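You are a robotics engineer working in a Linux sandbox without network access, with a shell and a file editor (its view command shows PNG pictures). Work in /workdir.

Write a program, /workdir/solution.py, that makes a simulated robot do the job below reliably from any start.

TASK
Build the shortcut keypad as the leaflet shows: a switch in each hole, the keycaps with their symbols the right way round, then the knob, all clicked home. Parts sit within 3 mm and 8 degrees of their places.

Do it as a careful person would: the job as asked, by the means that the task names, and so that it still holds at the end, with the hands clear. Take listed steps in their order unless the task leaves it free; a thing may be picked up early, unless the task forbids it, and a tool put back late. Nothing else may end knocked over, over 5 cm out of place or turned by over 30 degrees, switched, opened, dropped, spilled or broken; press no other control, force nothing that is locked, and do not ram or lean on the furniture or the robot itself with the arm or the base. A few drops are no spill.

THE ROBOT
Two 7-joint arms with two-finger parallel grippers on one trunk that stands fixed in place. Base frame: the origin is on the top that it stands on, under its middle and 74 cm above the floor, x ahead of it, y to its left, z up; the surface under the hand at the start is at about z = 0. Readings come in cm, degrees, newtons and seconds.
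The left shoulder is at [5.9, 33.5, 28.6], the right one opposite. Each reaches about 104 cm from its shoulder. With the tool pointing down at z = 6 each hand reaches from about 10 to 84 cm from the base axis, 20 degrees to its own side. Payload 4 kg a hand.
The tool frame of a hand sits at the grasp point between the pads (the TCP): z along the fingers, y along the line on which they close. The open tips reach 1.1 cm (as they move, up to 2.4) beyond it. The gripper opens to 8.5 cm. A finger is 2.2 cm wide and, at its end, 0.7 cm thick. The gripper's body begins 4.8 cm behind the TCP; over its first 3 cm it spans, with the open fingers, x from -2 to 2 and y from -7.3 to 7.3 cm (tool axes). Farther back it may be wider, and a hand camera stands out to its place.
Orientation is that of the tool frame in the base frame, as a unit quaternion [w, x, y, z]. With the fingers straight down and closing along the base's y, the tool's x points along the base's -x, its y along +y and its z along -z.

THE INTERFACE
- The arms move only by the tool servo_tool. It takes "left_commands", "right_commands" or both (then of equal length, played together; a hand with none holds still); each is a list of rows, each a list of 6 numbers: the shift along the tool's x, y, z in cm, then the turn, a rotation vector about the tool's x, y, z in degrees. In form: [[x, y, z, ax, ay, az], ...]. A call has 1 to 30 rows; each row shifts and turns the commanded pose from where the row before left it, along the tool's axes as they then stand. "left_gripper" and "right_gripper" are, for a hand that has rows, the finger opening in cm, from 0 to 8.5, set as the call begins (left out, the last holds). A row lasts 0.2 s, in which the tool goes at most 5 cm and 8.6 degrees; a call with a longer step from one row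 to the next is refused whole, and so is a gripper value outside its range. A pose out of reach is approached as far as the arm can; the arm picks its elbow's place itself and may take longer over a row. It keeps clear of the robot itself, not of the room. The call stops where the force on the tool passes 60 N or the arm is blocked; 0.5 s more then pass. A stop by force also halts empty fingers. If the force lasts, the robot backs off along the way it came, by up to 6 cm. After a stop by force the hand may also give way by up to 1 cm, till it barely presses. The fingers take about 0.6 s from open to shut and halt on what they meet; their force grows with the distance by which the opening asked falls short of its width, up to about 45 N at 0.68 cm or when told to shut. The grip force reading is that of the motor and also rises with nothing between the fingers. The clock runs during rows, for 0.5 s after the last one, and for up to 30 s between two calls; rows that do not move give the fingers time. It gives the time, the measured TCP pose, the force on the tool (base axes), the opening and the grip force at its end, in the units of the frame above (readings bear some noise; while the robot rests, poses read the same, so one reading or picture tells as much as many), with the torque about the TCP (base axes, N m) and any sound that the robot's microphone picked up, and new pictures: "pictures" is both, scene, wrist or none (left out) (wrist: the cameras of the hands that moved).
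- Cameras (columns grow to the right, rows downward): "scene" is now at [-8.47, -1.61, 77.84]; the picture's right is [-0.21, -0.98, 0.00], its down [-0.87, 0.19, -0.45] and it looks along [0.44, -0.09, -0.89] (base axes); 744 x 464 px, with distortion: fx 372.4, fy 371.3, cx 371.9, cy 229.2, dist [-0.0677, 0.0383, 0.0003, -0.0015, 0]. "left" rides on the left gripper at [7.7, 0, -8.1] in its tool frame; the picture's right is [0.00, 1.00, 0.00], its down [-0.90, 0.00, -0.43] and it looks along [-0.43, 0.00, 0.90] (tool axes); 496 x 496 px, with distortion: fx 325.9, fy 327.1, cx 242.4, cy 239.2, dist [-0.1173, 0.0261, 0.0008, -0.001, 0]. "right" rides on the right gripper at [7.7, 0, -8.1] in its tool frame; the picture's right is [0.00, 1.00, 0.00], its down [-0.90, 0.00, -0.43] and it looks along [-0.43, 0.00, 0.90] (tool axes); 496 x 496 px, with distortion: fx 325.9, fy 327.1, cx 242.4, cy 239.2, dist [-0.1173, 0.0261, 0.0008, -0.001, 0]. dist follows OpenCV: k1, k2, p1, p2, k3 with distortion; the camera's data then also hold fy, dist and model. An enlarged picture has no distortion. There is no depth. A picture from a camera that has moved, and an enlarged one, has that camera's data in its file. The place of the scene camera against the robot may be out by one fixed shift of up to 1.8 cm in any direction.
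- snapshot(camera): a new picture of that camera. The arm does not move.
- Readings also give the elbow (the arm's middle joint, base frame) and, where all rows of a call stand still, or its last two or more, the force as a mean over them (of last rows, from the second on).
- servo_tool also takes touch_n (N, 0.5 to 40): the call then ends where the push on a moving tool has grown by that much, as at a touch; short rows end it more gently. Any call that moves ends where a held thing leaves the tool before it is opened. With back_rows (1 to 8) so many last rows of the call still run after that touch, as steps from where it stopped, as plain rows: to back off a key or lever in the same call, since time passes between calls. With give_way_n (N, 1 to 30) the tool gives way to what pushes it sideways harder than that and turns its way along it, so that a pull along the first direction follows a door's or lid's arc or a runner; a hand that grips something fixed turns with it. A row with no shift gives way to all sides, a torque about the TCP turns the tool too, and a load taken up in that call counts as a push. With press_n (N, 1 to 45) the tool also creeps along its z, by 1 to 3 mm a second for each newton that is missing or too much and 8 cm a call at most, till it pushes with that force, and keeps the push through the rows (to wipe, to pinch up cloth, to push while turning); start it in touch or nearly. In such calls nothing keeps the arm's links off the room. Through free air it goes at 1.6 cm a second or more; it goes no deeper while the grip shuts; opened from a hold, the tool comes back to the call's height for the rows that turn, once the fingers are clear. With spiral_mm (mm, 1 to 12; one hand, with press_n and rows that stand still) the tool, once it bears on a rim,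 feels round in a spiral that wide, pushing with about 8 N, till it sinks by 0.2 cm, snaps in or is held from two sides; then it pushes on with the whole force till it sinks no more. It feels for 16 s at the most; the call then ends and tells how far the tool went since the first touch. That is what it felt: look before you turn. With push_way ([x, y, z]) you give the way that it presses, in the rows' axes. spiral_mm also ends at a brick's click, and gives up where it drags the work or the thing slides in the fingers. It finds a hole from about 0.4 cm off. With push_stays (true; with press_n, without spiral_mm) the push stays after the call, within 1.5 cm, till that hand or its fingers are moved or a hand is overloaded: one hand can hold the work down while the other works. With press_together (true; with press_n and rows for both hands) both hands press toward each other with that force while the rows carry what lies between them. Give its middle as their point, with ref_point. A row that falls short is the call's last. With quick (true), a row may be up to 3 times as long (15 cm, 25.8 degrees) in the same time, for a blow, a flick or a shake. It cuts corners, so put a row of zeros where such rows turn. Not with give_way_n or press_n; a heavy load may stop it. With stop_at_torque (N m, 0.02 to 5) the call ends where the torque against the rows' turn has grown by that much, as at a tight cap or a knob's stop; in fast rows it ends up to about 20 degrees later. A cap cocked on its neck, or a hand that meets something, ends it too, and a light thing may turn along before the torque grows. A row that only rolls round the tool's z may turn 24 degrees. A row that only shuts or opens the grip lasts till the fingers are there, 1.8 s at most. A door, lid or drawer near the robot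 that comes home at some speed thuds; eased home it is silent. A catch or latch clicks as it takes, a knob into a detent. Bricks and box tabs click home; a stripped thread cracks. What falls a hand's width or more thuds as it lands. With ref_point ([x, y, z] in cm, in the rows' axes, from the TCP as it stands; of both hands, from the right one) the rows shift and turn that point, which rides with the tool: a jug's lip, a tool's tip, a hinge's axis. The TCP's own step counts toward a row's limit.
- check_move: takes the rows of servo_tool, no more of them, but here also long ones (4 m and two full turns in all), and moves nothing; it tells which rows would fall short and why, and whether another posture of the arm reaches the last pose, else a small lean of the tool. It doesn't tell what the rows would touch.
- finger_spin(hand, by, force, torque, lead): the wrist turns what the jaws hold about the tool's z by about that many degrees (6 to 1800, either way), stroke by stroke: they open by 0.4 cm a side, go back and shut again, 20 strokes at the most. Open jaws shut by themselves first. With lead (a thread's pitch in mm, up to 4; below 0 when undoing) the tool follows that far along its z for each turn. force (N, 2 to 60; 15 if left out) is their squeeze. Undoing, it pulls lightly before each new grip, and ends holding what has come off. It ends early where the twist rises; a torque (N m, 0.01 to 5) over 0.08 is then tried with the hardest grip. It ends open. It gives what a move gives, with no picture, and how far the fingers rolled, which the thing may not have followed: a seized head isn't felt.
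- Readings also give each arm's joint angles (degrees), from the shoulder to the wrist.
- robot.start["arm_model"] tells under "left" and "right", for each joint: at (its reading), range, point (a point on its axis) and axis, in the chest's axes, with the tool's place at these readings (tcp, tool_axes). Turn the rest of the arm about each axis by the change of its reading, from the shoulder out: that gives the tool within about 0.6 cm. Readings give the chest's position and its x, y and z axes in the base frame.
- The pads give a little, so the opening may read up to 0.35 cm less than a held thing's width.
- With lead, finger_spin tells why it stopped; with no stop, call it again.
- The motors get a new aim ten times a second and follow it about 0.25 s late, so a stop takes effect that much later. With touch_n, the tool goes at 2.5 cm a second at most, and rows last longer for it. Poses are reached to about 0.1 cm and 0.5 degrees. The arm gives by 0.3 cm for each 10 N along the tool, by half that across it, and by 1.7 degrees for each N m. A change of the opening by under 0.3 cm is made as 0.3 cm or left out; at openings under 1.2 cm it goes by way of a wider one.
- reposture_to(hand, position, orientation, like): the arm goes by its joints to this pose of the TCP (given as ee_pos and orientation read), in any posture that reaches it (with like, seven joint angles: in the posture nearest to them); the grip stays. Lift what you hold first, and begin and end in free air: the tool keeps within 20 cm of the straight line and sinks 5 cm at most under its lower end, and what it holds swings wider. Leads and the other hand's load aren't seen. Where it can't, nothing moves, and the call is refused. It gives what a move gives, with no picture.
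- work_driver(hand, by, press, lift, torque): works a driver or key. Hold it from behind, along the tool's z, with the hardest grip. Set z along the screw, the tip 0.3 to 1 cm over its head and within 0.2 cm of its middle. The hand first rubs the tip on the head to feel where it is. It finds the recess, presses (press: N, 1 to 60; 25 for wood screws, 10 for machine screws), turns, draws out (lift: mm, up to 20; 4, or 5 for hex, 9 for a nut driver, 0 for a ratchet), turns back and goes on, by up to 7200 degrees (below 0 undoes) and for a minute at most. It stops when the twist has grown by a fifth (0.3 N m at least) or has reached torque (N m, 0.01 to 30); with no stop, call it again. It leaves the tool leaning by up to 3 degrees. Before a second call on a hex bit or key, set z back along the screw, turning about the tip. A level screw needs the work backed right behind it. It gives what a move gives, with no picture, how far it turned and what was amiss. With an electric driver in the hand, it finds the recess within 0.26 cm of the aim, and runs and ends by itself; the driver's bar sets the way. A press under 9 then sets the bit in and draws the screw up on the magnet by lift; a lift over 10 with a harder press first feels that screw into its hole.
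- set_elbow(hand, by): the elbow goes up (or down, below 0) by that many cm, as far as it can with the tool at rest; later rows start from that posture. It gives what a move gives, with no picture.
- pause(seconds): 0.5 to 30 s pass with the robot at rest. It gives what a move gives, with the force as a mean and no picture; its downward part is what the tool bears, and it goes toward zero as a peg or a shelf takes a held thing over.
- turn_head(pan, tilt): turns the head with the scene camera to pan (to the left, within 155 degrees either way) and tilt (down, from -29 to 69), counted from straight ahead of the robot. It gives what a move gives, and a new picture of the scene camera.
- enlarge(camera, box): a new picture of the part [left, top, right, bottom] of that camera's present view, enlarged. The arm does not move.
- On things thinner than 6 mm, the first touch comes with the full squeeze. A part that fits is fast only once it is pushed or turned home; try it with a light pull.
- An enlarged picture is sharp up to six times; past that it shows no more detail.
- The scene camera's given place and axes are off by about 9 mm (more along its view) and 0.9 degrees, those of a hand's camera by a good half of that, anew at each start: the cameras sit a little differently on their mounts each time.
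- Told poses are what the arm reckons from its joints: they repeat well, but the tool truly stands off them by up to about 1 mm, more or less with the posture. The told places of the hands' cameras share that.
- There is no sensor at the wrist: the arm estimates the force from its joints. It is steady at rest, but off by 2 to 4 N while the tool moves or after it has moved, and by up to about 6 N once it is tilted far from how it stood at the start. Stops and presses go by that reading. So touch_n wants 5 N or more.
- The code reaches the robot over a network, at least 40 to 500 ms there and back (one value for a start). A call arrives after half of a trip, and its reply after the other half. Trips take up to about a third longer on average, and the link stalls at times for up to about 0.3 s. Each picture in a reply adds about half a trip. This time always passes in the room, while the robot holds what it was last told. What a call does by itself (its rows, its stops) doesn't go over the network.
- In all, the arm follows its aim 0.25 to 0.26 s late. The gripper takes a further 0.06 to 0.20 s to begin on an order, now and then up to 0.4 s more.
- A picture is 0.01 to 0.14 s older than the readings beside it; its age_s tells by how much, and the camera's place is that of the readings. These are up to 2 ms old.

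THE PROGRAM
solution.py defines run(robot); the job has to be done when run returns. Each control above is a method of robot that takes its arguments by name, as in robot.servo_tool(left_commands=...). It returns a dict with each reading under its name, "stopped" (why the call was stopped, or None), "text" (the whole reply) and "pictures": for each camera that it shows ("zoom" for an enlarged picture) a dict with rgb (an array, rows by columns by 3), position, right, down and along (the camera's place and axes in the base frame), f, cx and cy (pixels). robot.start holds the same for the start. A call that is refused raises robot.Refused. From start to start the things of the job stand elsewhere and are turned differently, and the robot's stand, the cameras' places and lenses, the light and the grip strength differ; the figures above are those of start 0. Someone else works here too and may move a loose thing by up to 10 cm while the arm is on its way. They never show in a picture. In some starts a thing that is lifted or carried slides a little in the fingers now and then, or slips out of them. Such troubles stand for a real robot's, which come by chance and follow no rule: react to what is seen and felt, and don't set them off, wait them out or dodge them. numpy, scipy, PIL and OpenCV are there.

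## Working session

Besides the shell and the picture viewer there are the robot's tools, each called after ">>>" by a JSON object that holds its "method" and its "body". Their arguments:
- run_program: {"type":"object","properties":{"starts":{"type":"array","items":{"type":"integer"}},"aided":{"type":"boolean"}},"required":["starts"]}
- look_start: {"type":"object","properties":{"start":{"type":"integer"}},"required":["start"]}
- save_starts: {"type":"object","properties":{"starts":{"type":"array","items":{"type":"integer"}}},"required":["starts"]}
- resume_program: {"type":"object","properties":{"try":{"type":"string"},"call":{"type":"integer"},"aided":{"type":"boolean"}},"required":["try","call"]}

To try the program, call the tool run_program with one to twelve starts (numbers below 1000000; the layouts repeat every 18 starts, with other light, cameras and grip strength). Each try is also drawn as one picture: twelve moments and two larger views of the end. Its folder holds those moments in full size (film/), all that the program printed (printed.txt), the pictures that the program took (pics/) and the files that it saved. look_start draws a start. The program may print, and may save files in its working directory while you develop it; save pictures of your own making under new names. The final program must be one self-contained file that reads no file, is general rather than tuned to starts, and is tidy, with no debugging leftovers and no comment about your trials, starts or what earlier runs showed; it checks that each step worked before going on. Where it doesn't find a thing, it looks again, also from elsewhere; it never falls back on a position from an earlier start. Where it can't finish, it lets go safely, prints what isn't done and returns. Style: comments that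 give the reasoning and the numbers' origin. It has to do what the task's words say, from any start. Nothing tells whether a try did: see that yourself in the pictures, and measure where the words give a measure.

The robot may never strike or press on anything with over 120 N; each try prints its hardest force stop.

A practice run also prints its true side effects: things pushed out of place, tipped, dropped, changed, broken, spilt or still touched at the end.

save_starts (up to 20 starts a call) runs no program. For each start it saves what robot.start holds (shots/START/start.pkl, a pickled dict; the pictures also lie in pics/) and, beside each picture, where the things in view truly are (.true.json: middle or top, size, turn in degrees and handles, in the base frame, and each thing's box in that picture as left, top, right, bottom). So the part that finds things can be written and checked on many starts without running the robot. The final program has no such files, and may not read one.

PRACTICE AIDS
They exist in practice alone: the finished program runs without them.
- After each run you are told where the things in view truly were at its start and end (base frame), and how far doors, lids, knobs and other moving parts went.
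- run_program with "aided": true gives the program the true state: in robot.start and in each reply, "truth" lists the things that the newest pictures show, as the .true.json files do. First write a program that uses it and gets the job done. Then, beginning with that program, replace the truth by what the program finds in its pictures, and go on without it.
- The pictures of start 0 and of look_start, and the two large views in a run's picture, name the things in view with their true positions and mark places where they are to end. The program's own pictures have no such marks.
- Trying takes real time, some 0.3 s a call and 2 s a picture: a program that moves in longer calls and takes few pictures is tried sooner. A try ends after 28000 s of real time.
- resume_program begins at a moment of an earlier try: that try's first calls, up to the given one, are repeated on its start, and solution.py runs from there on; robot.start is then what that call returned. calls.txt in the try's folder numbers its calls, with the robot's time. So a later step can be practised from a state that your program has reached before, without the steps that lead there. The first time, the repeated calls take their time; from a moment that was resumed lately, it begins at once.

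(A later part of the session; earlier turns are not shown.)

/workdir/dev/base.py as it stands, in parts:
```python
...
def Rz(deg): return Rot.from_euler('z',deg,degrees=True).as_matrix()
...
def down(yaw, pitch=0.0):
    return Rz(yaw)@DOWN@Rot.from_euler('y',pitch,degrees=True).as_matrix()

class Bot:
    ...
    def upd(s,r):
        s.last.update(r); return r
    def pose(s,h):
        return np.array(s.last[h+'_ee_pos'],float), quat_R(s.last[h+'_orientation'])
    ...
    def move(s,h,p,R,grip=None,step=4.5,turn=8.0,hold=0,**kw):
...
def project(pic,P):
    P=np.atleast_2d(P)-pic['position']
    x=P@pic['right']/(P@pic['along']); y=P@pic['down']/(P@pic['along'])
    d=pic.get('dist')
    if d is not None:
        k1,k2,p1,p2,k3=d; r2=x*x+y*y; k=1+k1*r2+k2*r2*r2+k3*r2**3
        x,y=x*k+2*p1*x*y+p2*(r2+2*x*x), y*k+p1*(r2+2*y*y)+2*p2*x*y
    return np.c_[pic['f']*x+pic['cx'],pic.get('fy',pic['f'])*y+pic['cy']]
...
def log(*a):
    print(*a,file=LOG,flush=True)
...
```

>>> {"method": "run_program", "body": {"starts": [0], "aided": true}}

```text
start 0: the program ran to its end; ended at 71 s after 55 calls; force stops 0; side effects: none; picture: runs/004_start0/film.png
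truly, at the start (base frame, cm): shortcut keypad middle [23.8, 0.8, 1.5], turned 93.0 degrees; key mechanism middle [24.6, 13.2, 0.8], turned -131.0 degrees; key mechanism middle [41.3, 22.2, 0.8], turned -110.0 degrees; key mechanism middle [36.6, 8.7, 0.8], turned -99.0 degrees; key mechanism middle [30.4, 18.4, 0.8], turned 95.0 degrees; key mechanism middle [7.3, 14.6, 0.8], turned 55.0 degrees; key mechanism middle [24.6, 22.3, 0.8], turned 50.0 degrees; key mechanism middle [11.2, 15.0, 0.8], turned -124.0 degrees; key mechanism middle [39.6, 14.4, 0.8], turned -4.0 degrees; key mechanism middle [27.9, 35.8, 0.8], turned -140.0 degrees; red keycap middle [36.6, -21.2, 0.6], turned -140.0 degrees; green keycap middle [23.4, -24.2, 0.6], turned 91.0 degrees; yellow keycap middle [33.1, -10.2, 0.6], turned 1.0 degrees; black keycap middle [32.5, -0.5, 0.6], turned -78.0 degrees; blue keycap middle [37.0, 0.6, 0.6], turned -71.0 degrees; white keycap middle [48.2, -19.1, 0.6], turned 148.0 degrees
truly, at the end (base frame, cm): shortcut keypad middle [23.8, 0.8, 1.5], turned 93.0 degrees; key mechanism middle [24.6, 13.2, 0.8], turned -131.0 degrees; key mechanism middle [41.3, 22.2, 0.8], turned -110.0 degrees; key mechanism middle [36.6, 8.7, 0.8], turned -99.0 degrees; key mechanism middle [30.4, 18.4, 0.8], turned 95.0 degrees; key mechanism middle [7.3, 14.6, 0.8], turned 55.0 degrees; key mechanism middle [24.6, 22.3, 0.8], turned 50.0 degrees; key mechanism middle [11.2, 15.0, 0.8], turned -124.0 degrees; key mechanism middle [39.6, 14.4, 0.8], turned -4.0 degrees; key mechanism middle [27.9, 35.8, 0.8], turned -140.0 degrees; red keycap middle [36.6, -21.2, 0.6], turned -140.0 degrees; green keycap middle [23.4, -24.2, 0.6], turned 91.0 degrees; yellow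 keycap middle [33.1, -10.2, 0.6], turned 1.0 degrees; black keycap middle [32.5, -0.5, 0.6], turned -78.0 degrees; blue keycap middle [37.0, 0.6, 0.6], turned -71.0 degrees; white keycap middle [48.2, -19.1, 0.6], turned 148.0 degrees
```

```bash
cd /workdir; cat > dev/mont.py <<'EOF'
import sys,cv2,numpy as np
def mont(files,cols,size=None,out='/workdir/tmp/m.png'):
    ims=[cv2.imread(f) if isinstance(f,str) else f for f in files]
    if size: ims=[cv2.resize(i,(size,int(size*ims[0].shape[0]/ims[0].shape[1])),interpolation=cv2.INTER_AREA) for i in ims]
    while len(ims)%cols: ims.append(ims[0]*0)
    cv2.imwrite(out,np.vstack([np.hstack(ims[i:i+cols]) for i in range(0,len(ims),cols)]))
if __name__=='__main__':
    mont(sys.argv[3:],int(sys.argv[1]),int(sys.argv[2]))
EOF
cd runs/004_start0; python3 ../../dev/mont.py 3 0 sw0.png sw1.png sw2.png yellow0.png yellow1.png yellow2.png shaft0.png hole0.png knob0.png; grep -E "^[0-9] |right_ee|right_ori|right_joint|allow|STOP" log.txt | head -50; python3 -c "
import pickle; r=pickle.load(open('pad0.pkl','rb')); print(r.keys()); print(r['text'])"
```

```text
0 [22.88977806  0.8        11.25170569] t: 7.0
right_ee_pos: [22.88, 0.7, 11.27]
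right_orientation: [0.001, 0.0, 1.0, 0.0]
right_joint angles: [28.9, 35.0, -49.5, 114.6, 36.7, 47.2, 80.5]
right joints allow a turn about the tool's z of: [340.0, -130.0]
1 [26.03293424  0.8        22.69764723] t: 9.5
right_ee_pos: [26.07, 0.85, 22.67]
right_orientation: [0.001, 0.0, 1.0, 0.0]
right_joint angles: [18.2, 27.3, -58.9, 101.4, 25.6, 65.9, 95.0]
right joints allow a turn about the tool's z of: [300.0, -120.0]
2 [23.34488903  1.58827532 11.25170569] t: 12.5
right_ee_pos: [23.32, 1.54, 11.21]
right_orientation: [-0.003, 0.501, 0.866, -0.003]
right_joint angles: [38.3, 31.1, -34.5, 112.9, 24.5, 43.6, 32.8]
right joints allow a turn about the tool's z of: [280.0, -180.0]
3 [24.25511097  1.58827532 11.25170569] t: 15.4
right_ee_pos: [24.31, 1.65, 11.31]
right_orientation: [-0.001, 0.866, 0.501, 0.0]
right_joint angles: [49.0, 28.0, -17.7, 112.7, 12.4, 41.1, -14.0]
right joints allow a turn about the tool's z of: [220.0, -240.0]
4 [24.71022194  0.8        11.25170569] t: 18.2
right_ee_pos: [24.65, 0.8, 11.26]
right_orientation: [0.0, 1.0, 0.001, 0.001]
right_joint angles: [60.2, 26.1, -1.1, 114.2, 1.0, 39.7, -61.8]
right joints allow a turn about the tool's z of: [160.0, -300.0]
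5 [22.98817755  0.8         7.64136455] t: 20.3
right_ee_pos: [22.97, 0.73, 7.63]
right_orientation: [0.0, 1.0, 0.002, 0.001]
right_joint angles: [62.5, 29.8, -0.9, 117.8, 1.1, 32.4, -64.1]
right joints allow a turn about the tool's z of: [160.0, -300.0]
6 [2.42551110e+01 1.17246802e-02 1.12517057e+01] t: 23.1
right_ee_pos: [24.27, 0.07, 11.23]
right_orientation: [-0.002, 0.865, -0.502, 0.0]
right_joint angles: [73.7, 25.5, 17.0, 116.4, -11.3, 39.4, -109.8]
right joints allow a turn about the tool's z of: [100.0, -360.0]
7 [21.44333654  0.8        12.95365103] t: 26.0
right_ee_pos: [21.46, 0.8, 12.94]
right_orientation: [0.001, 0.985, -0.001, 0.173]
right_joint angles: [94.3, 22.4, 16.6, 122.5, 23.8, 34.6, -98.8]
right joints allow a turn about the tool's z of: [140.0, -320.0]
8 [23.8         6.48551354 11.74204869] t: 29.8
right_ee_pos: [23.77, 6.5, 11.64]
right_orientation: [0.122, 0.695, 0.697, -0.124]
right_joint angles: [59.8, 43.8, -18.2, 84.8, 18.1, 73.9, 6.7]
right joints allow a turn about the tool's z of: [230.0, -210.0]
9 [20.77976704  2.54373231  8.66247551] t: 32.7
right_ee_pos: [20.75, 2.48, 8.75]
right_orientation: [0.21, 0.253, 0.943, -0.057]
right_joint angles: [68.0, 38.8, -25.2, 109.4, 44.9, 58.5, 27.8]
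right joints allow a turn about the tool's z of: [250.0, -170.0]
dict_keys(['stopped', 'text', 't', 'left_ee_pos', 'left_orientation', 'left_force', 'left_wrist_torque', 'left_finger_gap', 'left_grip_force', 'left_joint angles', 'left_elbow', 'right_ee_pos', 'right_orientation', 'right_force', 'right_wrist_torque', 'right_finger_gap', 'right_grip_force', 'right_joint angles', 'right_elbow', 'chest position', 'chest axes', 'head pan, tilt', 'truth', 'pictures', 'arm_model', "left joints allow a turn about the tool's z of", 'left_mean force', 'right_mean force', "right joints allow a turn about the tool's z of", '1.71 times; it has an f, cx and cy of its own'])
1.71 times; it has an f, cx and cy of its own
```

View /workdir/tmp/m.png

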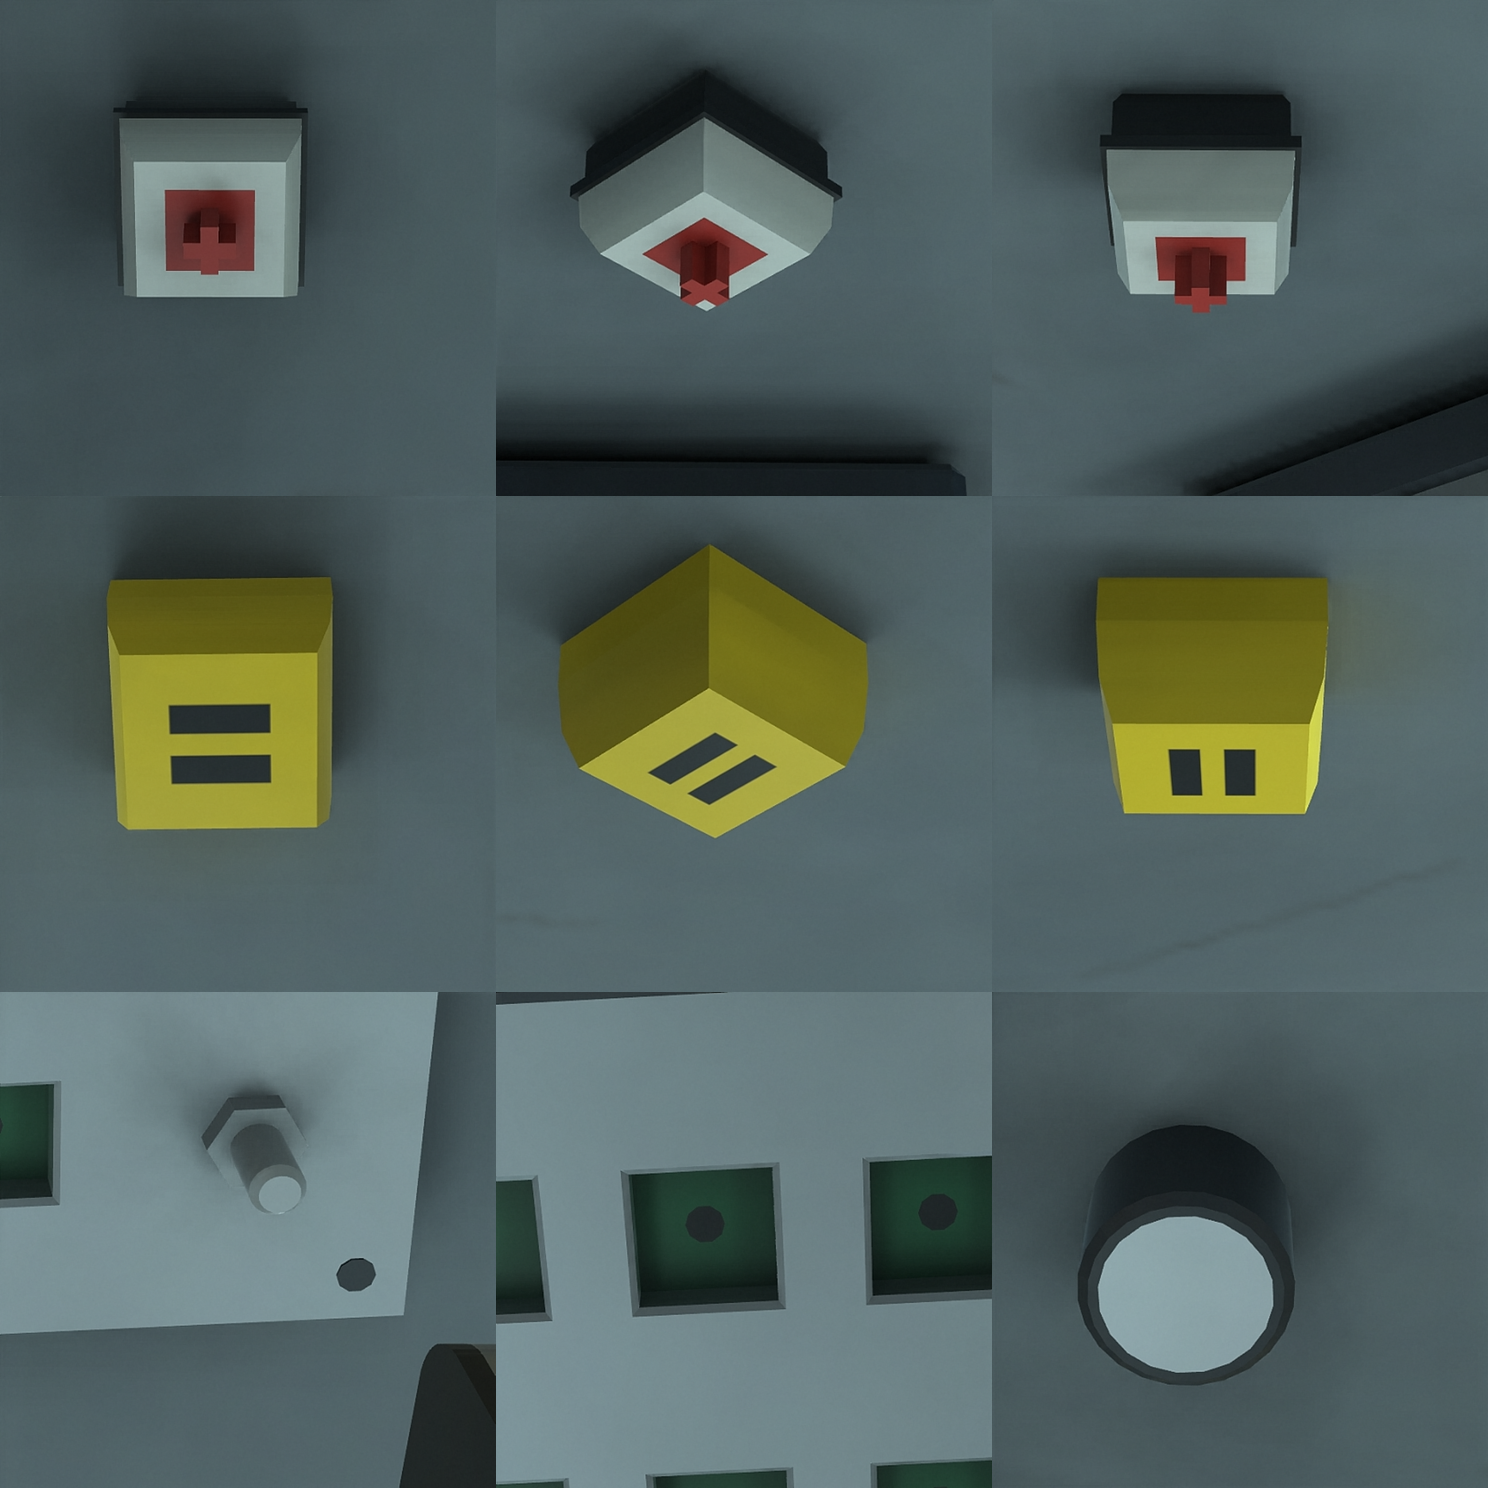

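```bash
cd /workdir; cat > dev/geo1.py <<'EOF'
import sys; sys.path.insert(0,'dev')
from base import *
from scipy.optimize import least_squares
D='runs/004_start0/'
def load(n):
    r=pickle.load(open(D+n+'.pkl','rb')); return r['pictures']['zoom']
def corr(pic,c):
    R=np.c_[pic['right'],pic['down'],pic['along']]; u,s,vt=np.linalg.svd(R); R=u@vt
    d=dict(pic); d['position']=pic['position']+R@c[:3]; R2=R@Rot.from_rotvec(np.radians(c[3:6])).as_matrix()
    d['right'],d['down'],d['along']=R2.T
    if len(c)>6: d['f']=pic['f']*(1+c[6]/100); d['fy']=pic['f']*(1+c[7]/100)
    return d
def blobs(im):
    g=cv2.GaussianBlur(im.astype(np.float32).mean(2),(0,0),0.7)
    bg=cv2.morphologyEx(g,cv2.MORPH_CLOSE,np.ones((21,21)))
    m=(g<0.75*bg).astype(np.uint8); n,l,st,ce=cv2.connectedComponentsWithStats(m); out=[]
    for i in range(1,n):
        x,y,w,h,a=st[i]
        if 40<a<260 and 0.6<w/h<1.6 and a>0.62*w*h:
            mm=cv2.dilate((l==i).astype(np.uint8),np.ones((5,5)))>0; ring=(cv2.dilate(mm.astype(np.uint8),np.ones((3,3)))>0)&~mm
            wt=np.clip(np.median(g[ring])-g,0,None)*mm; yy,xx=np.mgrid[:496,:496]
            out.append([(wt*xx).sum()/wt.sum(),(wt*yy).sum()/wt.sum()])
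    return np.array(out)
if __name__=='__main__':
    pics=[load(f'pad{i}') for i in range(10)]
    S=np.array([[1,1],[1,-1],[-1,1],[-1,-1]])
    def dots(x): return np.c_[S*x[4:6],np.zeros(4)]@Rz(x[3]).T+x[:3]
    x0=np.array([23.8,0.8,1.3,93,6.6,3.6]); obs=[]
    for i,p in enumerate(pics):
        B=blobs(p['rgb']); U=project(p,dots(x0))
        for k,u in enumerate(U):
            d=np.linalg.norm(B-u,axis=1)
            if d.min()<25: obs.append((i,k,B[d.argmin()]))
    print(len(obs))
    def res(x): return np.concatenate([project(corr(pics[i],x[6:]),dots(x)[k])[0]-u for i,k,u in obs])
    for n in (6,8):
        s=least_squares(res,np.r_[x0,np.zeros(n)],loss='soft_l1',f_scale=0.5); print(s.x.round(3),np.std(s.fun)); 
        print(s.fun.round(1))
EOF
python3 dev/geo1.py
```

```text
37
[ 2.3690e+01  8.0700e-01  1.6840e+00  9.3329e+01  6.6020e+00  3.6000e+00
  2.3400e-01  2.8300e-01 -2.1700e-01  2.3100e-01  3.0100e-01 -8.1000e-02] 0.28348048558876227
[-0.3  0.1  0.   0.2 -0.3  0.2 -0.3  0.4 -0.  -0.1  0.1 -0.  -0.  -0.2
 -0.1 -0.   0.1 -0.1  0.3 -0.   0.3  0.2  0.3  0.3  0.4 -0.4  0.2 -0.3
  0.2 -0.4  0.1 -0.2  0.1  0.1  0.1  0.5 -0.6  0.3 -0.6  0.8 -0.  -0.8
  0.4 -0.2  0.  -0.1  0.3  0.   0.2  0.2  0.1  0.2  0.3  0.3  0.1 -0.2
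 -0.  -0.1  0.  -0.1  0.1 -0.1 -0.4 -0.4 -0.3 -0.2 -0.2 -0.  -0.4 -0.2
 -0.   0.2 -0.5  0.4]
[ 2.3689e+01  8.0700e-01  1.6860e+00  9.3323e+01  6.6000e+00  3.6000e+00
  2.3600e-01  2.8100e-01 -1.8800e-01  2.2300e-01  2.9500e-01 -7.5000e-02
 -1.0600e-01 -1.6800e-01] 0.27863488126540764
[-0.2  0.   0.   0.2 -0.4  0.2 -0.3  0.4 -0.1 -0.   0.1 -0.  -0.  -0.1
 -0.1 -0.   0.1 -0.   0.4 -0.   0.3  0.1  0.3  0.2  0.3 -0.3  0.2 -0.2
  0.1 -0.5  0.1 -0.2  0.1  0.1  0.   0.6 -0.5  0.2 -0.5  0.8 -0.1 -0.8
  0.3 -0.2  0.2 -0.1  0.3 -0.1  0.2  0.2  0.2  0.2  0.3  0.3  0.1 -0.2
 -0.  -0.   0.  -0.1  0.1 -0.1 -0.5 -0.3 -0.3 -0.2 -0.2 -0.1 -0.3 -0.2
  0.   0.3 -0.5  0.4]
```

```bash
cd /workdir; cat > dev/geo2.py <<'EOF'
import sys; sys.path.insert(0,'dev')
from geo1 import *
C=np.array([.234,.283,-.217,.231,.301,-.081]); K=np.array([23.69,.807,1.684]); KY=93.329
def edgefit(pics,edges,x0,ranges=(6,3,1.5,1.5),prior=None):
    x=np.array(x0,float)
    for rg in ranges:
        obs=[]
        for ip,p in enumerate(pics):
            im=cv2.GaussianBlur(p['rgb'].astype(np.float32),(0,0),0.7)
            for ie,(a,b,ok) in enumerate(edges(x,ip)):
                if not ok: continue
                t=np.linspace(.12,.88,10)[:,None]; U=project(p,a+(b-a)*t); d=U[-1]-U[0]; 
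                if np.linalg.norm(d)<4: continue
                d/=np.linalg.norm(d); n=np.array([-d[1],d[0]]); s=np.arange(-rg-1,rg+1.01,.25)
                Q=(U[:,None]+s[None,:,None]*n).astype(np.float32)
                if Q.min()<0 or Q.max()>495: continue
                pr=cv2.remap(im,Q[...,0],Q[...,1],cv2.INTER_CUBIC); g=np.linalg.norm(pr[:,4:]-pr[:,:-4],axis=2); ss=s[2:-2]
                for k in range(10):
                    j=g[k].argmax()
                    if 0<j<len(ss)-1 and g[k,j]>4:
                        o=ss[j]+.25*.5*(g[k,j-1]-g[k,j+1])/(g[k,j-1]-2*g[k,j]+g[k,j+1]-1e-9)
                        obs.append((ip,ie,t[k,0],*(U[k]+o*n),*n))
        O=np.array(obs)
        def res(x):
            out=[]
            for ip,p in enumerate(pics):
                o=O[O[:,0]==ip]; E=edges(x,ip); A=np.array([e[0] for e in E])[o[:,1].astype(int)]; B=np.array([e[1] for e in E])[o[:,1].astype(int)]
                out.append(((project(p,A+(B-A)*o[:,2:3])-o[:,3:5])*o[:,5:7]).sum(1))
            out.append((x-x0)*(prior if prior is not None else 0.3))
            return np.concatenate(out)
        s=least_squares(res,x,loss='cauchy',f_scale=max(.4,rg/5)); x=s.x
    print('n',len(O),'mad',np.median(np.abs(s.fun)))
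    return x
def draw(pics,edges,x,cols=3,size=None):
    import mont; ims=[]
    for ip,p in enumerate(pics):
        im=p['rgb'][:,:,::-1].copy()
        for a,b,ok in edges(x,ip):
            if ok:
                for u in project(p,a+(b-a)*np.linspace(0,1,9)[:,None]): cv2.circle(im,tuple(np.round(u*16).astype(int)),10,(255,0,255),-1,cv2.LINE_AA,4)
        ims.append(im)
    mont.mont(ims,cols,size)
SQ=np.array([[1,1],[-1,1],[-1,-1],[1,-1]])
def ring(cx,cy,hx,hy,z,T):
    P=T(np.c_[SQ*[hx,hy]+[cx,cy],np.full(4,z)]); return [(P[i],P[(i+1)%4],True) for i in range(4)]
if __name__=='__main__':
    pics=[corr(load(f'pad{i}'),C) for i in (0,2,3,4,5,6,7,8,9)]
    # rectified mean
    g=np.mgrid[4.6:-4.6:-0.01,-7.6:7.6:0.01]; P=np.c_[g[1].ravel(),g[0].ravel(),np.zeros(g[0].size)]@Rz(KY).T+K
    R=[cv2.remap(p['rgb'],*project(p,P).reshape(*g[0].shape,2).astype(np.float32).transpose(2,0,1),cv2.INTER_CUBIC) for p in pics]
    M=np.median(R,axis=0).astype(np.uint8); cv2.imwrite('tmp/rect.png',M[:,:,::-1])
    G=M.astype(float).mean(2)
    def peaks(v,c):
        d=np.abs(np.gradient(cv2.GaussianBlur(v[None],(0,0),1)[0])); return [(round(c[i],2),int(d[i]*10)) for i in range(1,len(d)-1) if d[i]>0.8 and d[i]>=d[i-1] and d[i]>d[i+1]]
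    for y in (2.2,-1.4): 
        j=int((4.6-y)*100); print(y,[(float(a),b) for a,b in peaks(G[j-10:j+10].mean(0),g[1][0])])
    for x in (0.4,-2.0):
        j=int((7.6+x)*100); print(x,[(float(a),b) for a,b in peaks(G[:,j-10:j+10].mean(1),g[0][:,0])])
EOF
python3 dev/geo2.py
```

```text
2.2 [(-7.27, 19), (-7.2, 154), (-7.14, 20), (-7.11, 8), (-7.07, 15), (-5.67, 12), (-5.59, 78), (-5.48, 113), (-5.36, 19), (-4.15, 13), (-4.04, 104), (-3.25, 15), (-3.2, 79), (-3.09, 124), (-2.99, 19), (-2.94, 9), (-1.68, 57), (-1.64, 82), (-1.62, 75), (-1.5, 16), (-0.86, 17), (-0.79, 73), (-0.69, 112), (-0.63, 11), (-0.6, 13), (-0.23, 8), (0.72, 75), (0.79, 81), (0.84, 12), (1.55, 15), (1.61, 72), (1.69, 110), (1.82, 9), (1.94, 8), (3.11, 116), (3.19, 61), (3.24, 8), (3.95, 14), (4.02, 92), (4.08, 92), (4.15, 10), (4.25, 11), (5.4, 9), (5.44, 8), (5.5, 94), (5.59, 78), (5.64, 10), (7.16, 24), (7.21, 147), (7.27, 28)]
-1.4 [(-7.27, 22), (-7.2, 166), (-7.15, 15), (-5.66, 16), (-5.59, 85), (-5.47, 124), (-5.41, 19), (-5.35, 12), (-4.15, 9), (-4.08, 58), (-4.03, 117), (-3.95, 21), (-3.87, 12), (-3.24, 8), (-3.19, 91), (-3.07, 95), (-2.92, 8), (-1.74, 8), (-1.66, 102), (-1.61, 57), (-1.5, 14), (-0.86, 12), (-0.79, 74), (-0.68, 120), (0.64, 8), (0.72, 71), (0.79, 72), (0.85, 9), (1.55, 18), (1.61, 99), (1.69, 111), (3.02, 16), (3.11, 98), (3.19, 63), (4.9, 18), (5.02, 16), (5.3, 8), (5.8, 10), (5.85, 9), (7.14, 14), (7.2, 157), (7.26, 27)]
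0.4 [(4.26, 17), (4.21, 179), (4.15, 26), (2.51, 13), (2.48, 12), (2.39, 128), (2.25, 14), (2.13, 17), (1.78, 11), (1.08, 11), (1.03, 9), (0.93, 110), (0.85, 13), (-0.86, 9), (-0.92, 43), (-0.99, 119), (-1.51, 10), (-2.37, 40), (-2.41, 79), (-2.48, 116), (-2.54, 21), (-4.14, 10), (-4.2, 153), (-4.26, 18)]
-2.0 [(4.27, 17), (4.21, 176), (4.14, 28), (2.48, 38), (2.39, 183), (2.32, 9), (2.25, 14), (2.14, 22), (0.91, 118), (0.85, 19), (-0.87, 9), (-0.91, 21), (-1.0, 140), (-1.09, 9), (-1.12, 12), (-1.15, 10), (-1.2, 20), (-2.4, 78), (-2.49, 118), (-2.54, 33), (-3.36, 24), (-3.42, 19), (-4.14, 20), (-4.21, 134), (-4.26, 12), (-4.31, 8)]
```

```bash
cd /workdir; cat > dev/geo3.py <<'EOF'
import sys; sys.path.insert(0,'dev')
from geo2 import *
NRM=np.array([[0,1,0],[-1,0,0],[0,-1,0],[1,0,0]])
def stack(rings,T,cam):
    # rings: (half,z) bottom to top; returns edges with rough visibility
    E=[]; V=[T(np.c_[SQ*h,np.full(4,z)]) for h,z in rings]
    def front(k,i):
        if k<0: return False
        if k>=len(rings)-1: return True
        a,b,c=V[k][i],V[k][(i+1)%4],V[k+1][i]; n=np.cross(b-a,c-a); return n@(cam-a)/np.linalg.norm(n)/np.linalg.norm(cam-a)>0.05
    for k in range(len(rings)):
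        for i in range(4):
            E.append((V[k][i],V[k][(i+1)%4],front(k-1,i) or front(k,i)))
            if k<len(rings)-1: E.append((V[k][i],V[k+1][i],front(k,i) or front(k,(i-1)%4)))
    return E
pics=[corr(load(f'yellow{i}'),C) for i in range(5)]
def ecap(x,ip):
    o=x[9+3*ip:12+3*ip]; T=lambda P:P@Rz(x[2]).T+[x[0],x[1],0]+o
    return stack([(x[3],x[4]),(x[5],x[6]),(x[7],x[8])],T,pics[ip]['position'])
x=edgefit(pics,ecap,[33.0,-10.2,1,.9,0,.9,.5,.75,1.25]+[0]*15,ranges=(12,8,5,3,2,2),prior=np.r_[[.3]*9,[30]*15]); print(x.round(3))
draw(pics,ecap,x); a=cv2.imread('tmp/m.png')
pics=[corr(load(f'sw{i}'),C) for i in range(5)]
def esw(x,ip):
    o=x[16+3*ip:19+3*ip]; T=lambda P:P@Rz(x[2]).T+[x[0],x[1],0]+o; cam=pics[ip]['position']
    E=stack([(x[3],x[4]),(x[5],x[6]),(x[7],x[8])],T,cam)+ring(0,0,x[9],x[9],x[8],T)+stack([(x[10],x[11]),(x[10],x[12])],T,cam)[:8]
    E+=[(a,b,ip in(1,2) and ok) for a,b,ok in stack([(x[15],0),(x[15],.3)],T,cam)[:8]]
    w,l=.07,.2
    cr=[(l,w),(w,w),(w,l),(-w,l),(-w,w),(-l,w),(-l,-w),(-w,-w),(-w,-l),(w,-l),(w,-w),(l,-w)]
    P=T(np.c_[np.array(cr)*x[14],np.full(12,x[13])]); E+=[(P[i],P[(i+1)%12],True) for i in range(12)]
    return E
x=edgefit(pics,esw,[24.5,13.2,-131,.73,.58,.73,.85,.6,1.15,.35,.78,.5,.58,1.52,1,.7]+[0]*15,ranges=(12,8,5,3,2,2),prior=np.r_[[.3]*16,[30]*15]); print(x.round(3))
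draw(pics,esw,x); b=cv2.imread('tmp/m.png')
cv2.imwrite('tmp/m.png',np.vstack([a[:400],b[:400]]))
EOF
python3 dev/geo3.py
```

```text
n 543 mad 0.10016068739133464
[ 3.3019e+01 -1.0202e+01  9.0900e-01  9.0300e-01  8.2000e-02  9.0500e-01
  4.8900e-01  7.5300e-01  1.3270e+00 -2.0000e-03 -1.0000e-03 -1.0000e-03
  6.0000e-03  5.0000e-03 -5.0000e-03  1.0000e-03  1.0000e-03  4.0000e-03
  1.0000e-03 -2.0000e-03  1.1000e-02 -3.1000e-02 -2.0000e-03 -6.0000e-03]
n 1495 mad 0.16453380349282937
[ 2.44460e+01  1.31720e+01 -1.30936e+02  7.40000e-01  5.51000e-01
  7.24000e-01  8.47000e-01  5.98000e-01  1.12000e+00  3.57000e-01
  6.97000e-01  3.88000e-01  6.05000e-01  1.49300e+00  1.02200e+00
  7.10000e-01  8.10000e-02 -1.00000e-02  3.00000e-03  5.40000e-02
 -8.70000e-02  5.50000e-02 -2.80000e-02 -6.20000e-02  6.00000e-02
 -6.80000e-02  1.50000e-02 -3.00000e-03  2.00000e-03  5.00000e-03
  2.50000e-02]
```

View /workdir/tmp/m.png

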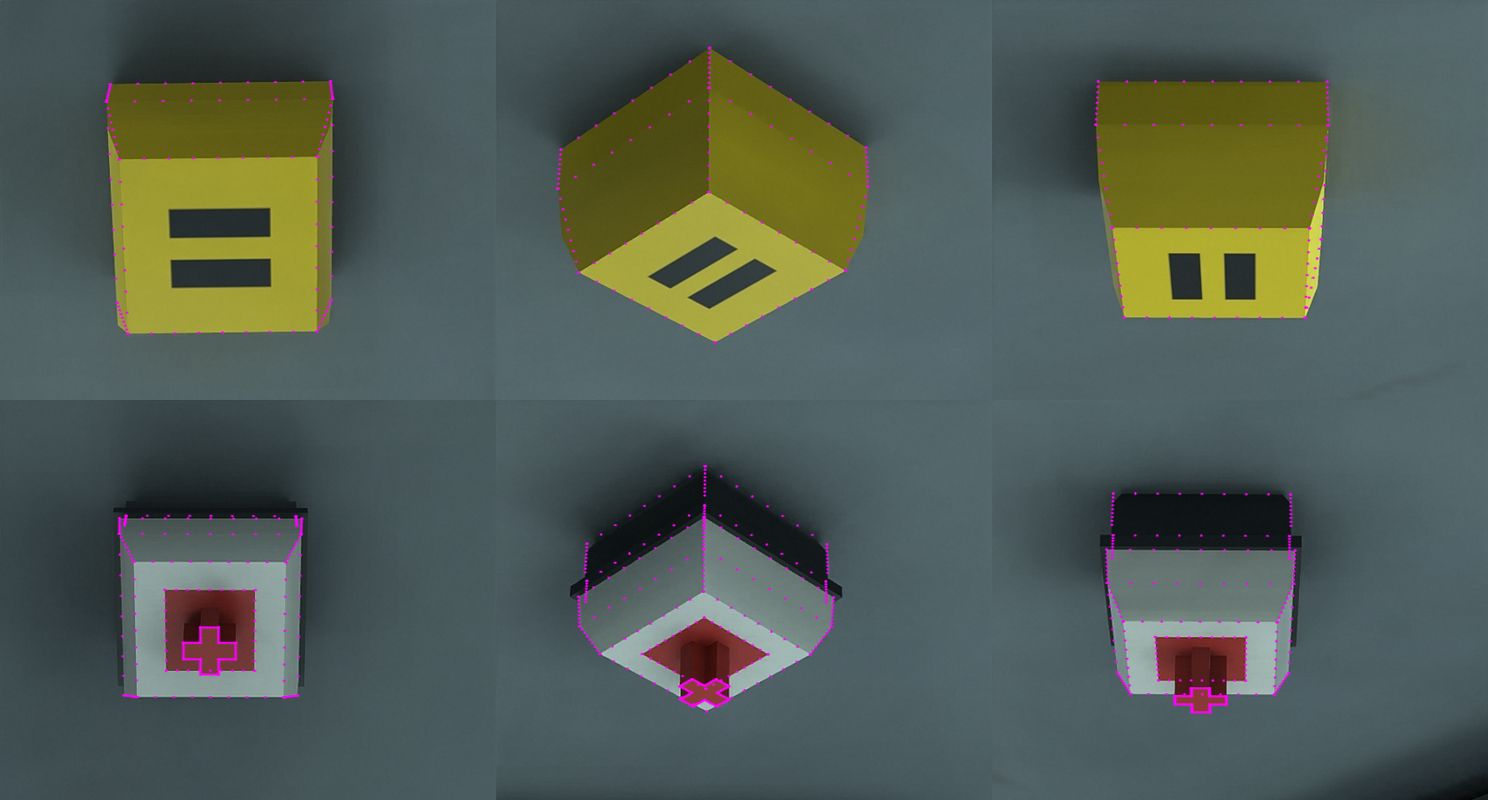

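```bash
cd /workdir; cat > dev/geo4.py <<'EOF'
import sys; sys.path.insert(0,'dev')
from geo2 import *
exec(open('dev/geo3.py').read().split('pics=[corr')[0].split('from geo2 import *')[1])
pics=[corr(load(f'sw{i}'),C) for i in range(5)]
def esw(x,ip):
    o=x[17+3*ip:20+3*ip]; T=lambda P:P@Rz(x[2]).T+[x[0],x[1],0.082]+o; cam=pics[ip]['position']
    E=stack([(x[3],x[4]),(x[3],x[6]),(x[7],x[8])],T,cam)+ring(0,0,x[9],x[9],x[8]+x[5],T)+[(a,b,ok and ip in (1,2)) for a,b,ok in stack([(x[10],x[11]),(x[10],x[4])],T,cam)[:8]]
    E+=[(a,b,ip in(1,2) and ok) for a,b,ok in stack([(x[15],x[16]),(x[15],.4)],T,cam)[1:8:2]]
    w,l=x[12],x[14]
    cr=[(l,w),(w,w),(w,l),(-w,l),(-w,w),(-l,w),(-l,-w),(-w,-w),(-w,-l),(w,-l),(w,-w),(l,-w)]
    P=T(np.c_[np.array(cr),np.full(12,x[13])]); E+=[(P[i],P[(i+1)%12],True) for i in range(12)]
    return E
x=edgefit(pics,esw,[24.46,13.15,-131,.73,.6,0.0,.88,.6,1.16,.357,.78,.5,.07,1.53,.204,.7,.08]+[0]*15,ranges=(8,5,3,2,1.5),prior=np.r_[[3]*17,[100]*15]); print(x.round(3))
draw(pics[:3],esw,x); b=cv2.imread('tmp/m.png')
def circ(cx,cy,r,z,T,cam,part,n=20):
    a=np.arange(n+1)*2*np.pi/n; P=T(np.c_[cx+r*np.cos(a),cy+r*np.sin(a),np.full(n+1,z)]); c=T(np.array([[cx,cy,z]]))[0]
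    v=(cam-c)[:2]/np.linalg.norm((cam-c)[:2])
    return [(P[i],P[i+1],part=='all' or (part=='near' and (P[i]+P[i+1]-2*c)[:2]@v>.3*r) or (part=='far' and (P[i]+P[i+1]-2*c)[:2]@v<-.3*r)) for i in range(n)]
pics=[corr(load('knob0'),C)]
def ek(x,ip):
    T=lambda P:P+[x[0],x[1],.082]; cam=pics[0]['position']
    return circ(0,0,x[2],0,T,cam,'near')+circ(0,0,x[3],x[4],T,cam,'all')+circ(0,0,x[2],x[4]-x[5],T,cam,'all')
p=pics[0]; d=p['along']+p['right']*(193-p['cx'])/p['f']+p['down']*(296-p['cy'])/p['f']; P=p['position']+d*(1.58-p['position'][2])/d[2]; print(P)
x=edgefit(pics,ek,[P[0],P[1],.85,.7,1.5,.1],ranges=(10,5,3,2),prior=.3); print(x.round(3))
draw(pics,ek,x,1); k=cv2.imread('tmp/m.png')
pics=[corr(load(n),C) for n in('shaft0','shaft4')]
def es(x,ip):
    T=lambda P:P@Rz(KY).T+K; cam=pics[ip]['position']
    return circ(x[0],x[1],x[2],x[3],T,cam,'all',10)
x=edgefit(pics,es,[4.8,-1.7,.2,1.3],ranges=(8,5,3,2),prior=.3); print(x.round(3))
draw(pics,es,x,2); s=cv2.imread('tmp/m.png')
cv2.imwrite('tmp/m.png',np.vstack([b[40:340],np.hstack([k,s])[60:420]]))
EOF
python3 dev/geo4.py
```

```text
n 1453 mad 0.12233372100969574
[ 2.44920e+01  1.31910e+01 -1.30946e+02  7.23000e-01  5.89000e-01
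  2.00000e-03  8.81000e-01  5.93000e-01  1.16300e+00  3.54000e-01
  7.30000e-01  7.88000e-01  6.90000e-02  1.53400e+00  2.04000e-01
  7.04000e-01  8.00000e-02  0.00000e+00  2.00000e-03 -2.40000e-02
  3.00000e-03  1.00000e-03  2.00000e-03 -2.00000e-03 -0.00000e+00
 -5.00000e-03 -5.20000e-02 -1.00000e-03  1.00000e-03 -4.40000e-02
 -1.50000e-02  0.00000e+00]
[40.88420076  2.56533805  1.58      ]
n 400 mad 0.4169824084920664
[40.944  2.569  0.814  0.814  1.534  0.   ]
n 66 mad 0.348331272261161
[ 4.829 -1.758  0.186  1.194]
```

View /workdir/tmp/m.png

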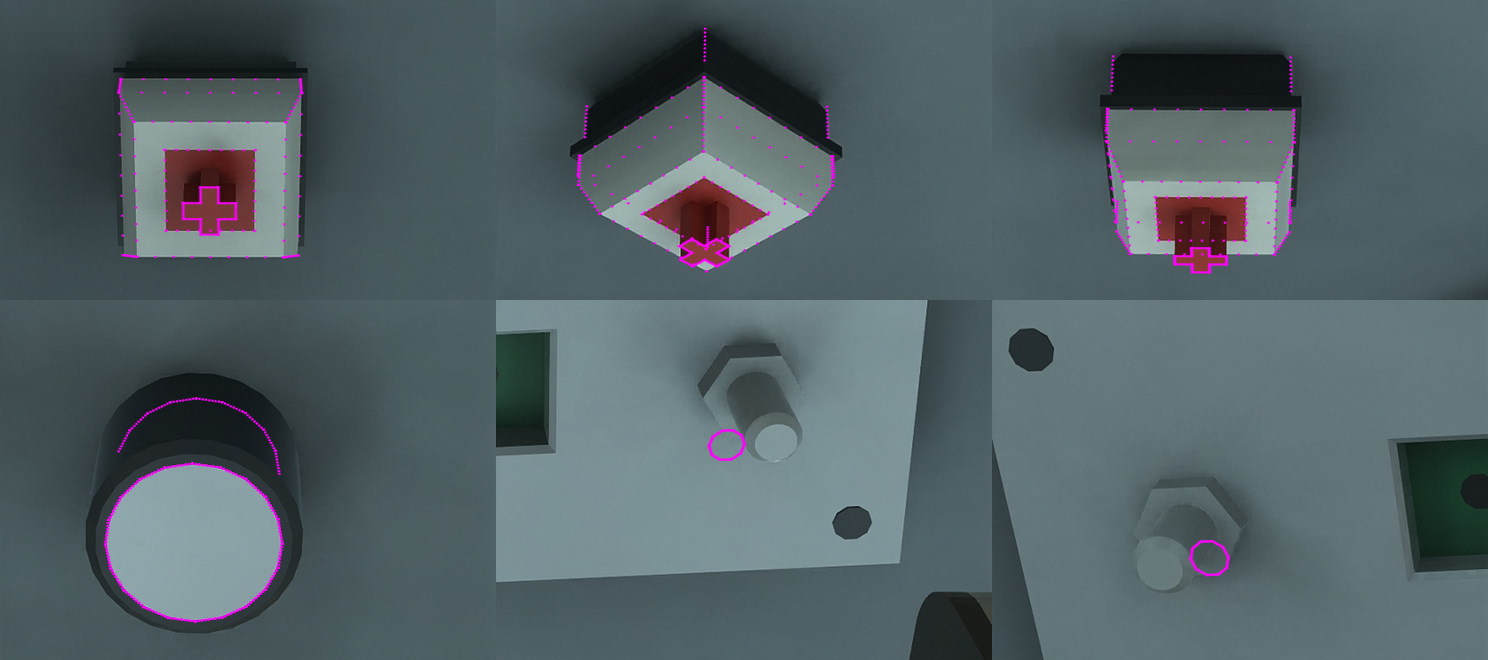

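```bash
cd /workdir; python3 - <<'EOF'
s=open('dev/geo4.py').read()
s=s.replace("[P[0],P[1],.85,.7,1.5,.1],ranges=(10,5,3,2)","[P[0]-.06,P[1],1.0,.81,1.6,.1],ranges=(6,4,3,2)").replace("[4.8,-1.7,.2,1.3]","[5.3,-1.7,.22,1.3]")
open('dev/geo4.py','w').write(s)
EOF
python3 dev/geo4.py | tail -5; python3 -c "
import cv2; a=cv2.imread('tmp/m.png'); cv2.imwrite('tmp/m.png',a[300:])"
```

```text
[40.88420076  2.56533805  1.58      ]
n 475 mad 0.32642445862568653
[40.858  2.574  1.005  0.805  1.703  0.108]
n 185 mad 0.4120693057913908
[ 5.313 -1.701  0.228  1.284]
```

View /workdir/tmp/m.png

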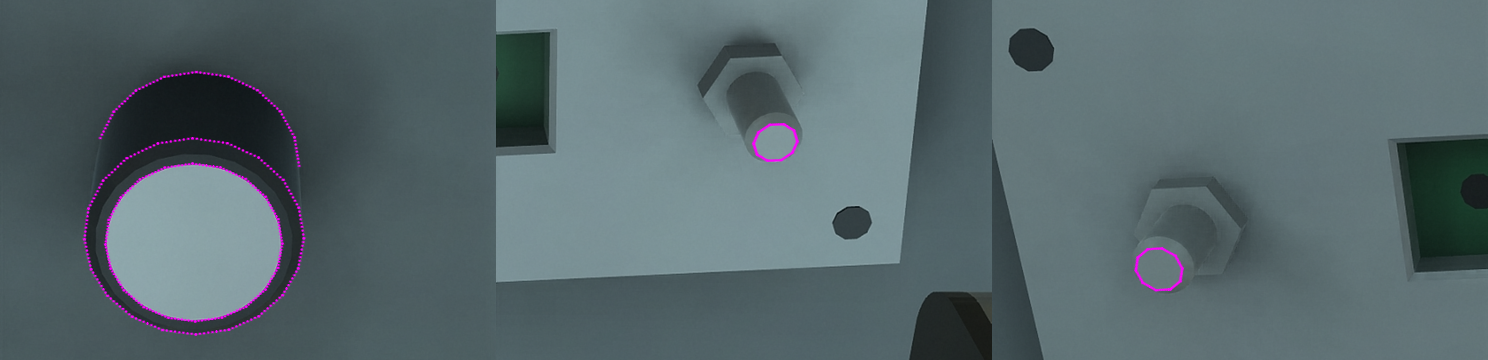

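```bash
cd /workdir; cat >> dev/base.py <<'EOF'
def brief(r,h):
    skip=('t','chest','head','elbow','joint','left' if h=='right' else 'right')
    return ' | '.join(l for l in r['text'].split('\n') if not any(l.startswith(s+':') or s in l.split(':')[0] and s!='t' for s in skip)).replace(h+'_','')
def precise(b,h,p,R,n=3,tag=''):
    for i in range(n):
        q,Q=b.pose(h)
        log('   err',tag,(q-p).round(3),np.degrees(Rot.from_matrix(R.T@Q).as_rotvec()).round(2))
        if i<n-1: b.move(h,p,R,hold=1)
EOF
cat dev/base.py > solution.py; cat >> solution.py <<'EOF'
def run(robot):
    b=Bot(robot); h='right'
    def sv(rows,**kw):
        if 'g' in kw: kw[h+'_gripper']=kw.pop('g')
        r=b.upd(robot.servo_tool(**{h+'_commands':rows},**kw)); log(kw,r['t'],r['stopped'],brief(r,h)); return r
    Z=[0.0]*6
    b.move('left',[30,50,40],down(20))
    b.move(h,[30,-18,8],down(0))
    # settling
    p=np.array([30,-18,5.0]); R=down(-30)
    b.move(h,p,R); precise(b,h,p,R,4,'a')
    for d in ([.1,0,0],[.1,0,0],[-.1,0,0],[-.1,0,0],[0,.05,0],[0,.05,0],[0,-.05,0],[0,0,.05],[0,0,0],[0,0,0]):
        q,Q=b.pose(h); r=b.upd(robot.servo_tool(right_commands=[d+[0,0,0]])); log('step',d,(Q.T@(b.pose(h)[0]-q)).round(3))
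    for g in (0,1.5,2.0,2.6,3.5):
        b.move(h,[30,-18,3.2],R,grip=g,hold=4)
        sv([[0,0,.1,0,0,0]]*14,touch_n=6)
        sv([Z]*3)
    b.move(h,[30,-18,8],R)
    log(robot.check_move(right_commands=[[-40,0,0,0,0,0],[-20,0,0,0,0,0],[0,0,0,0,0,90]]))
    log(robot.check_move(right_commands=[[-4,0,0,0,0,0],[0,0,0,0,0,-200]]))
    log(robot.check_move(right_commands=[[-4,0,0,0,0,0]]))
    log(robot.check_move(right_commands=[[18,28,0,0,0,0]]))
EOF
```

```text
(no output)
```

>>> {"method": "run_program", "body": {"starts": [0], "aided": true}}

```text
start 0: the program ran to its end; ended at 50 s after 36 calls; force stops 0; side effects: none; picture: runs/005_start0/film.png
truly, at the start (base frame, cm): shortcut keypad middle [23.8, 0.8, 1.5], turned 93.0 degrees; key mechanism middle [24.6, 13.2, 0.8], turned -131.0 degrees; key mechanism middle [41.3, 22.2, 0.8], turned -110.0 degrees; key mechanism middle [36.6, 8.7, 0.8], turned -99.0 degrees; key mechanism middle [30.4, 18.4, 0.8], turned 95.0 degrees; key mechanism middle [7.3, 14.6, 0.8], turned 55.0 degrees; key mechanism middle [24.6, 22.3, 0.8], turned 50.0 degrees; key mechanism middle [11.2, 15.0, 0.8], turned -124.0 degrees; key mechanism middle [39.6, 14.4, 0.8], turned -4.0 degrees; key mechanism middle [27.9, 35.8, 0.8], turned -140.0 degrees; red keycap middle [36.6, -21.2, 0.6], turned -140.0 degrees; green keycap middle [23.4, -24.2, 0.6], turned 91.0 degrees; yellow keycap middle [33.1, -10.2, 0.6], turned 1.0 degrees; black keycap middle [32.5, -0.5, 0.6], turned -78.0 degrees; blue keycap middle [37.0, 0.6, 0.6], turned -71.0 degrees; white keycap middle [48.2, -19.1, 0.6], turned 148.0 degrees
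truly, at the end (base frame, cm): shortcut keypad middle [23.8, 0.8, 1.5], turned 93.0 degrees; key mechanism middle [24.6, 13.2, 0.8], turned -131.0 degrees; key mechanism middle [41.3, 22.2, 0.8], turned -110.0 degrees; key mechanism middle [36.6, 8.7, 0.8], turned -99.0 degrees; key mechanism middle [30.4, 18.4, 0.8], turned 95.0 degrees; key mechanism middle [7.3, 14.6, 0.8], turned 55.0 degrees; key mechanism middle [24.6, 22.3, 0.8], turned 50.0 degrees; key mechanism middle [11.2, 15.0, 0.8], turned -124.0 degrees; key mechanism middle [39.6, 14.4, 0.8], turned -4.0 degrees; key mechanism middle [27.9, 35.8, 0.8], turned -140.0 degrees; red keycap middle [36.6, -21.2, 0.6], turned -140.0 degrees; green keycap middle [23.4, -24.2, 0.6], turned 91.0 degrees; yellow keycap middle [33.1, -10.2, 0.6], turned 1.0 degrees; black keycap middle [32.5, -0.5, 0.6], turned -78.0 degrees; blue keycap middle [37.0, 0.6, 0.6], turned -71.0 degrees; white keycap middle [48.2, -19.1, 0.6], turned 148.0 degrees
```

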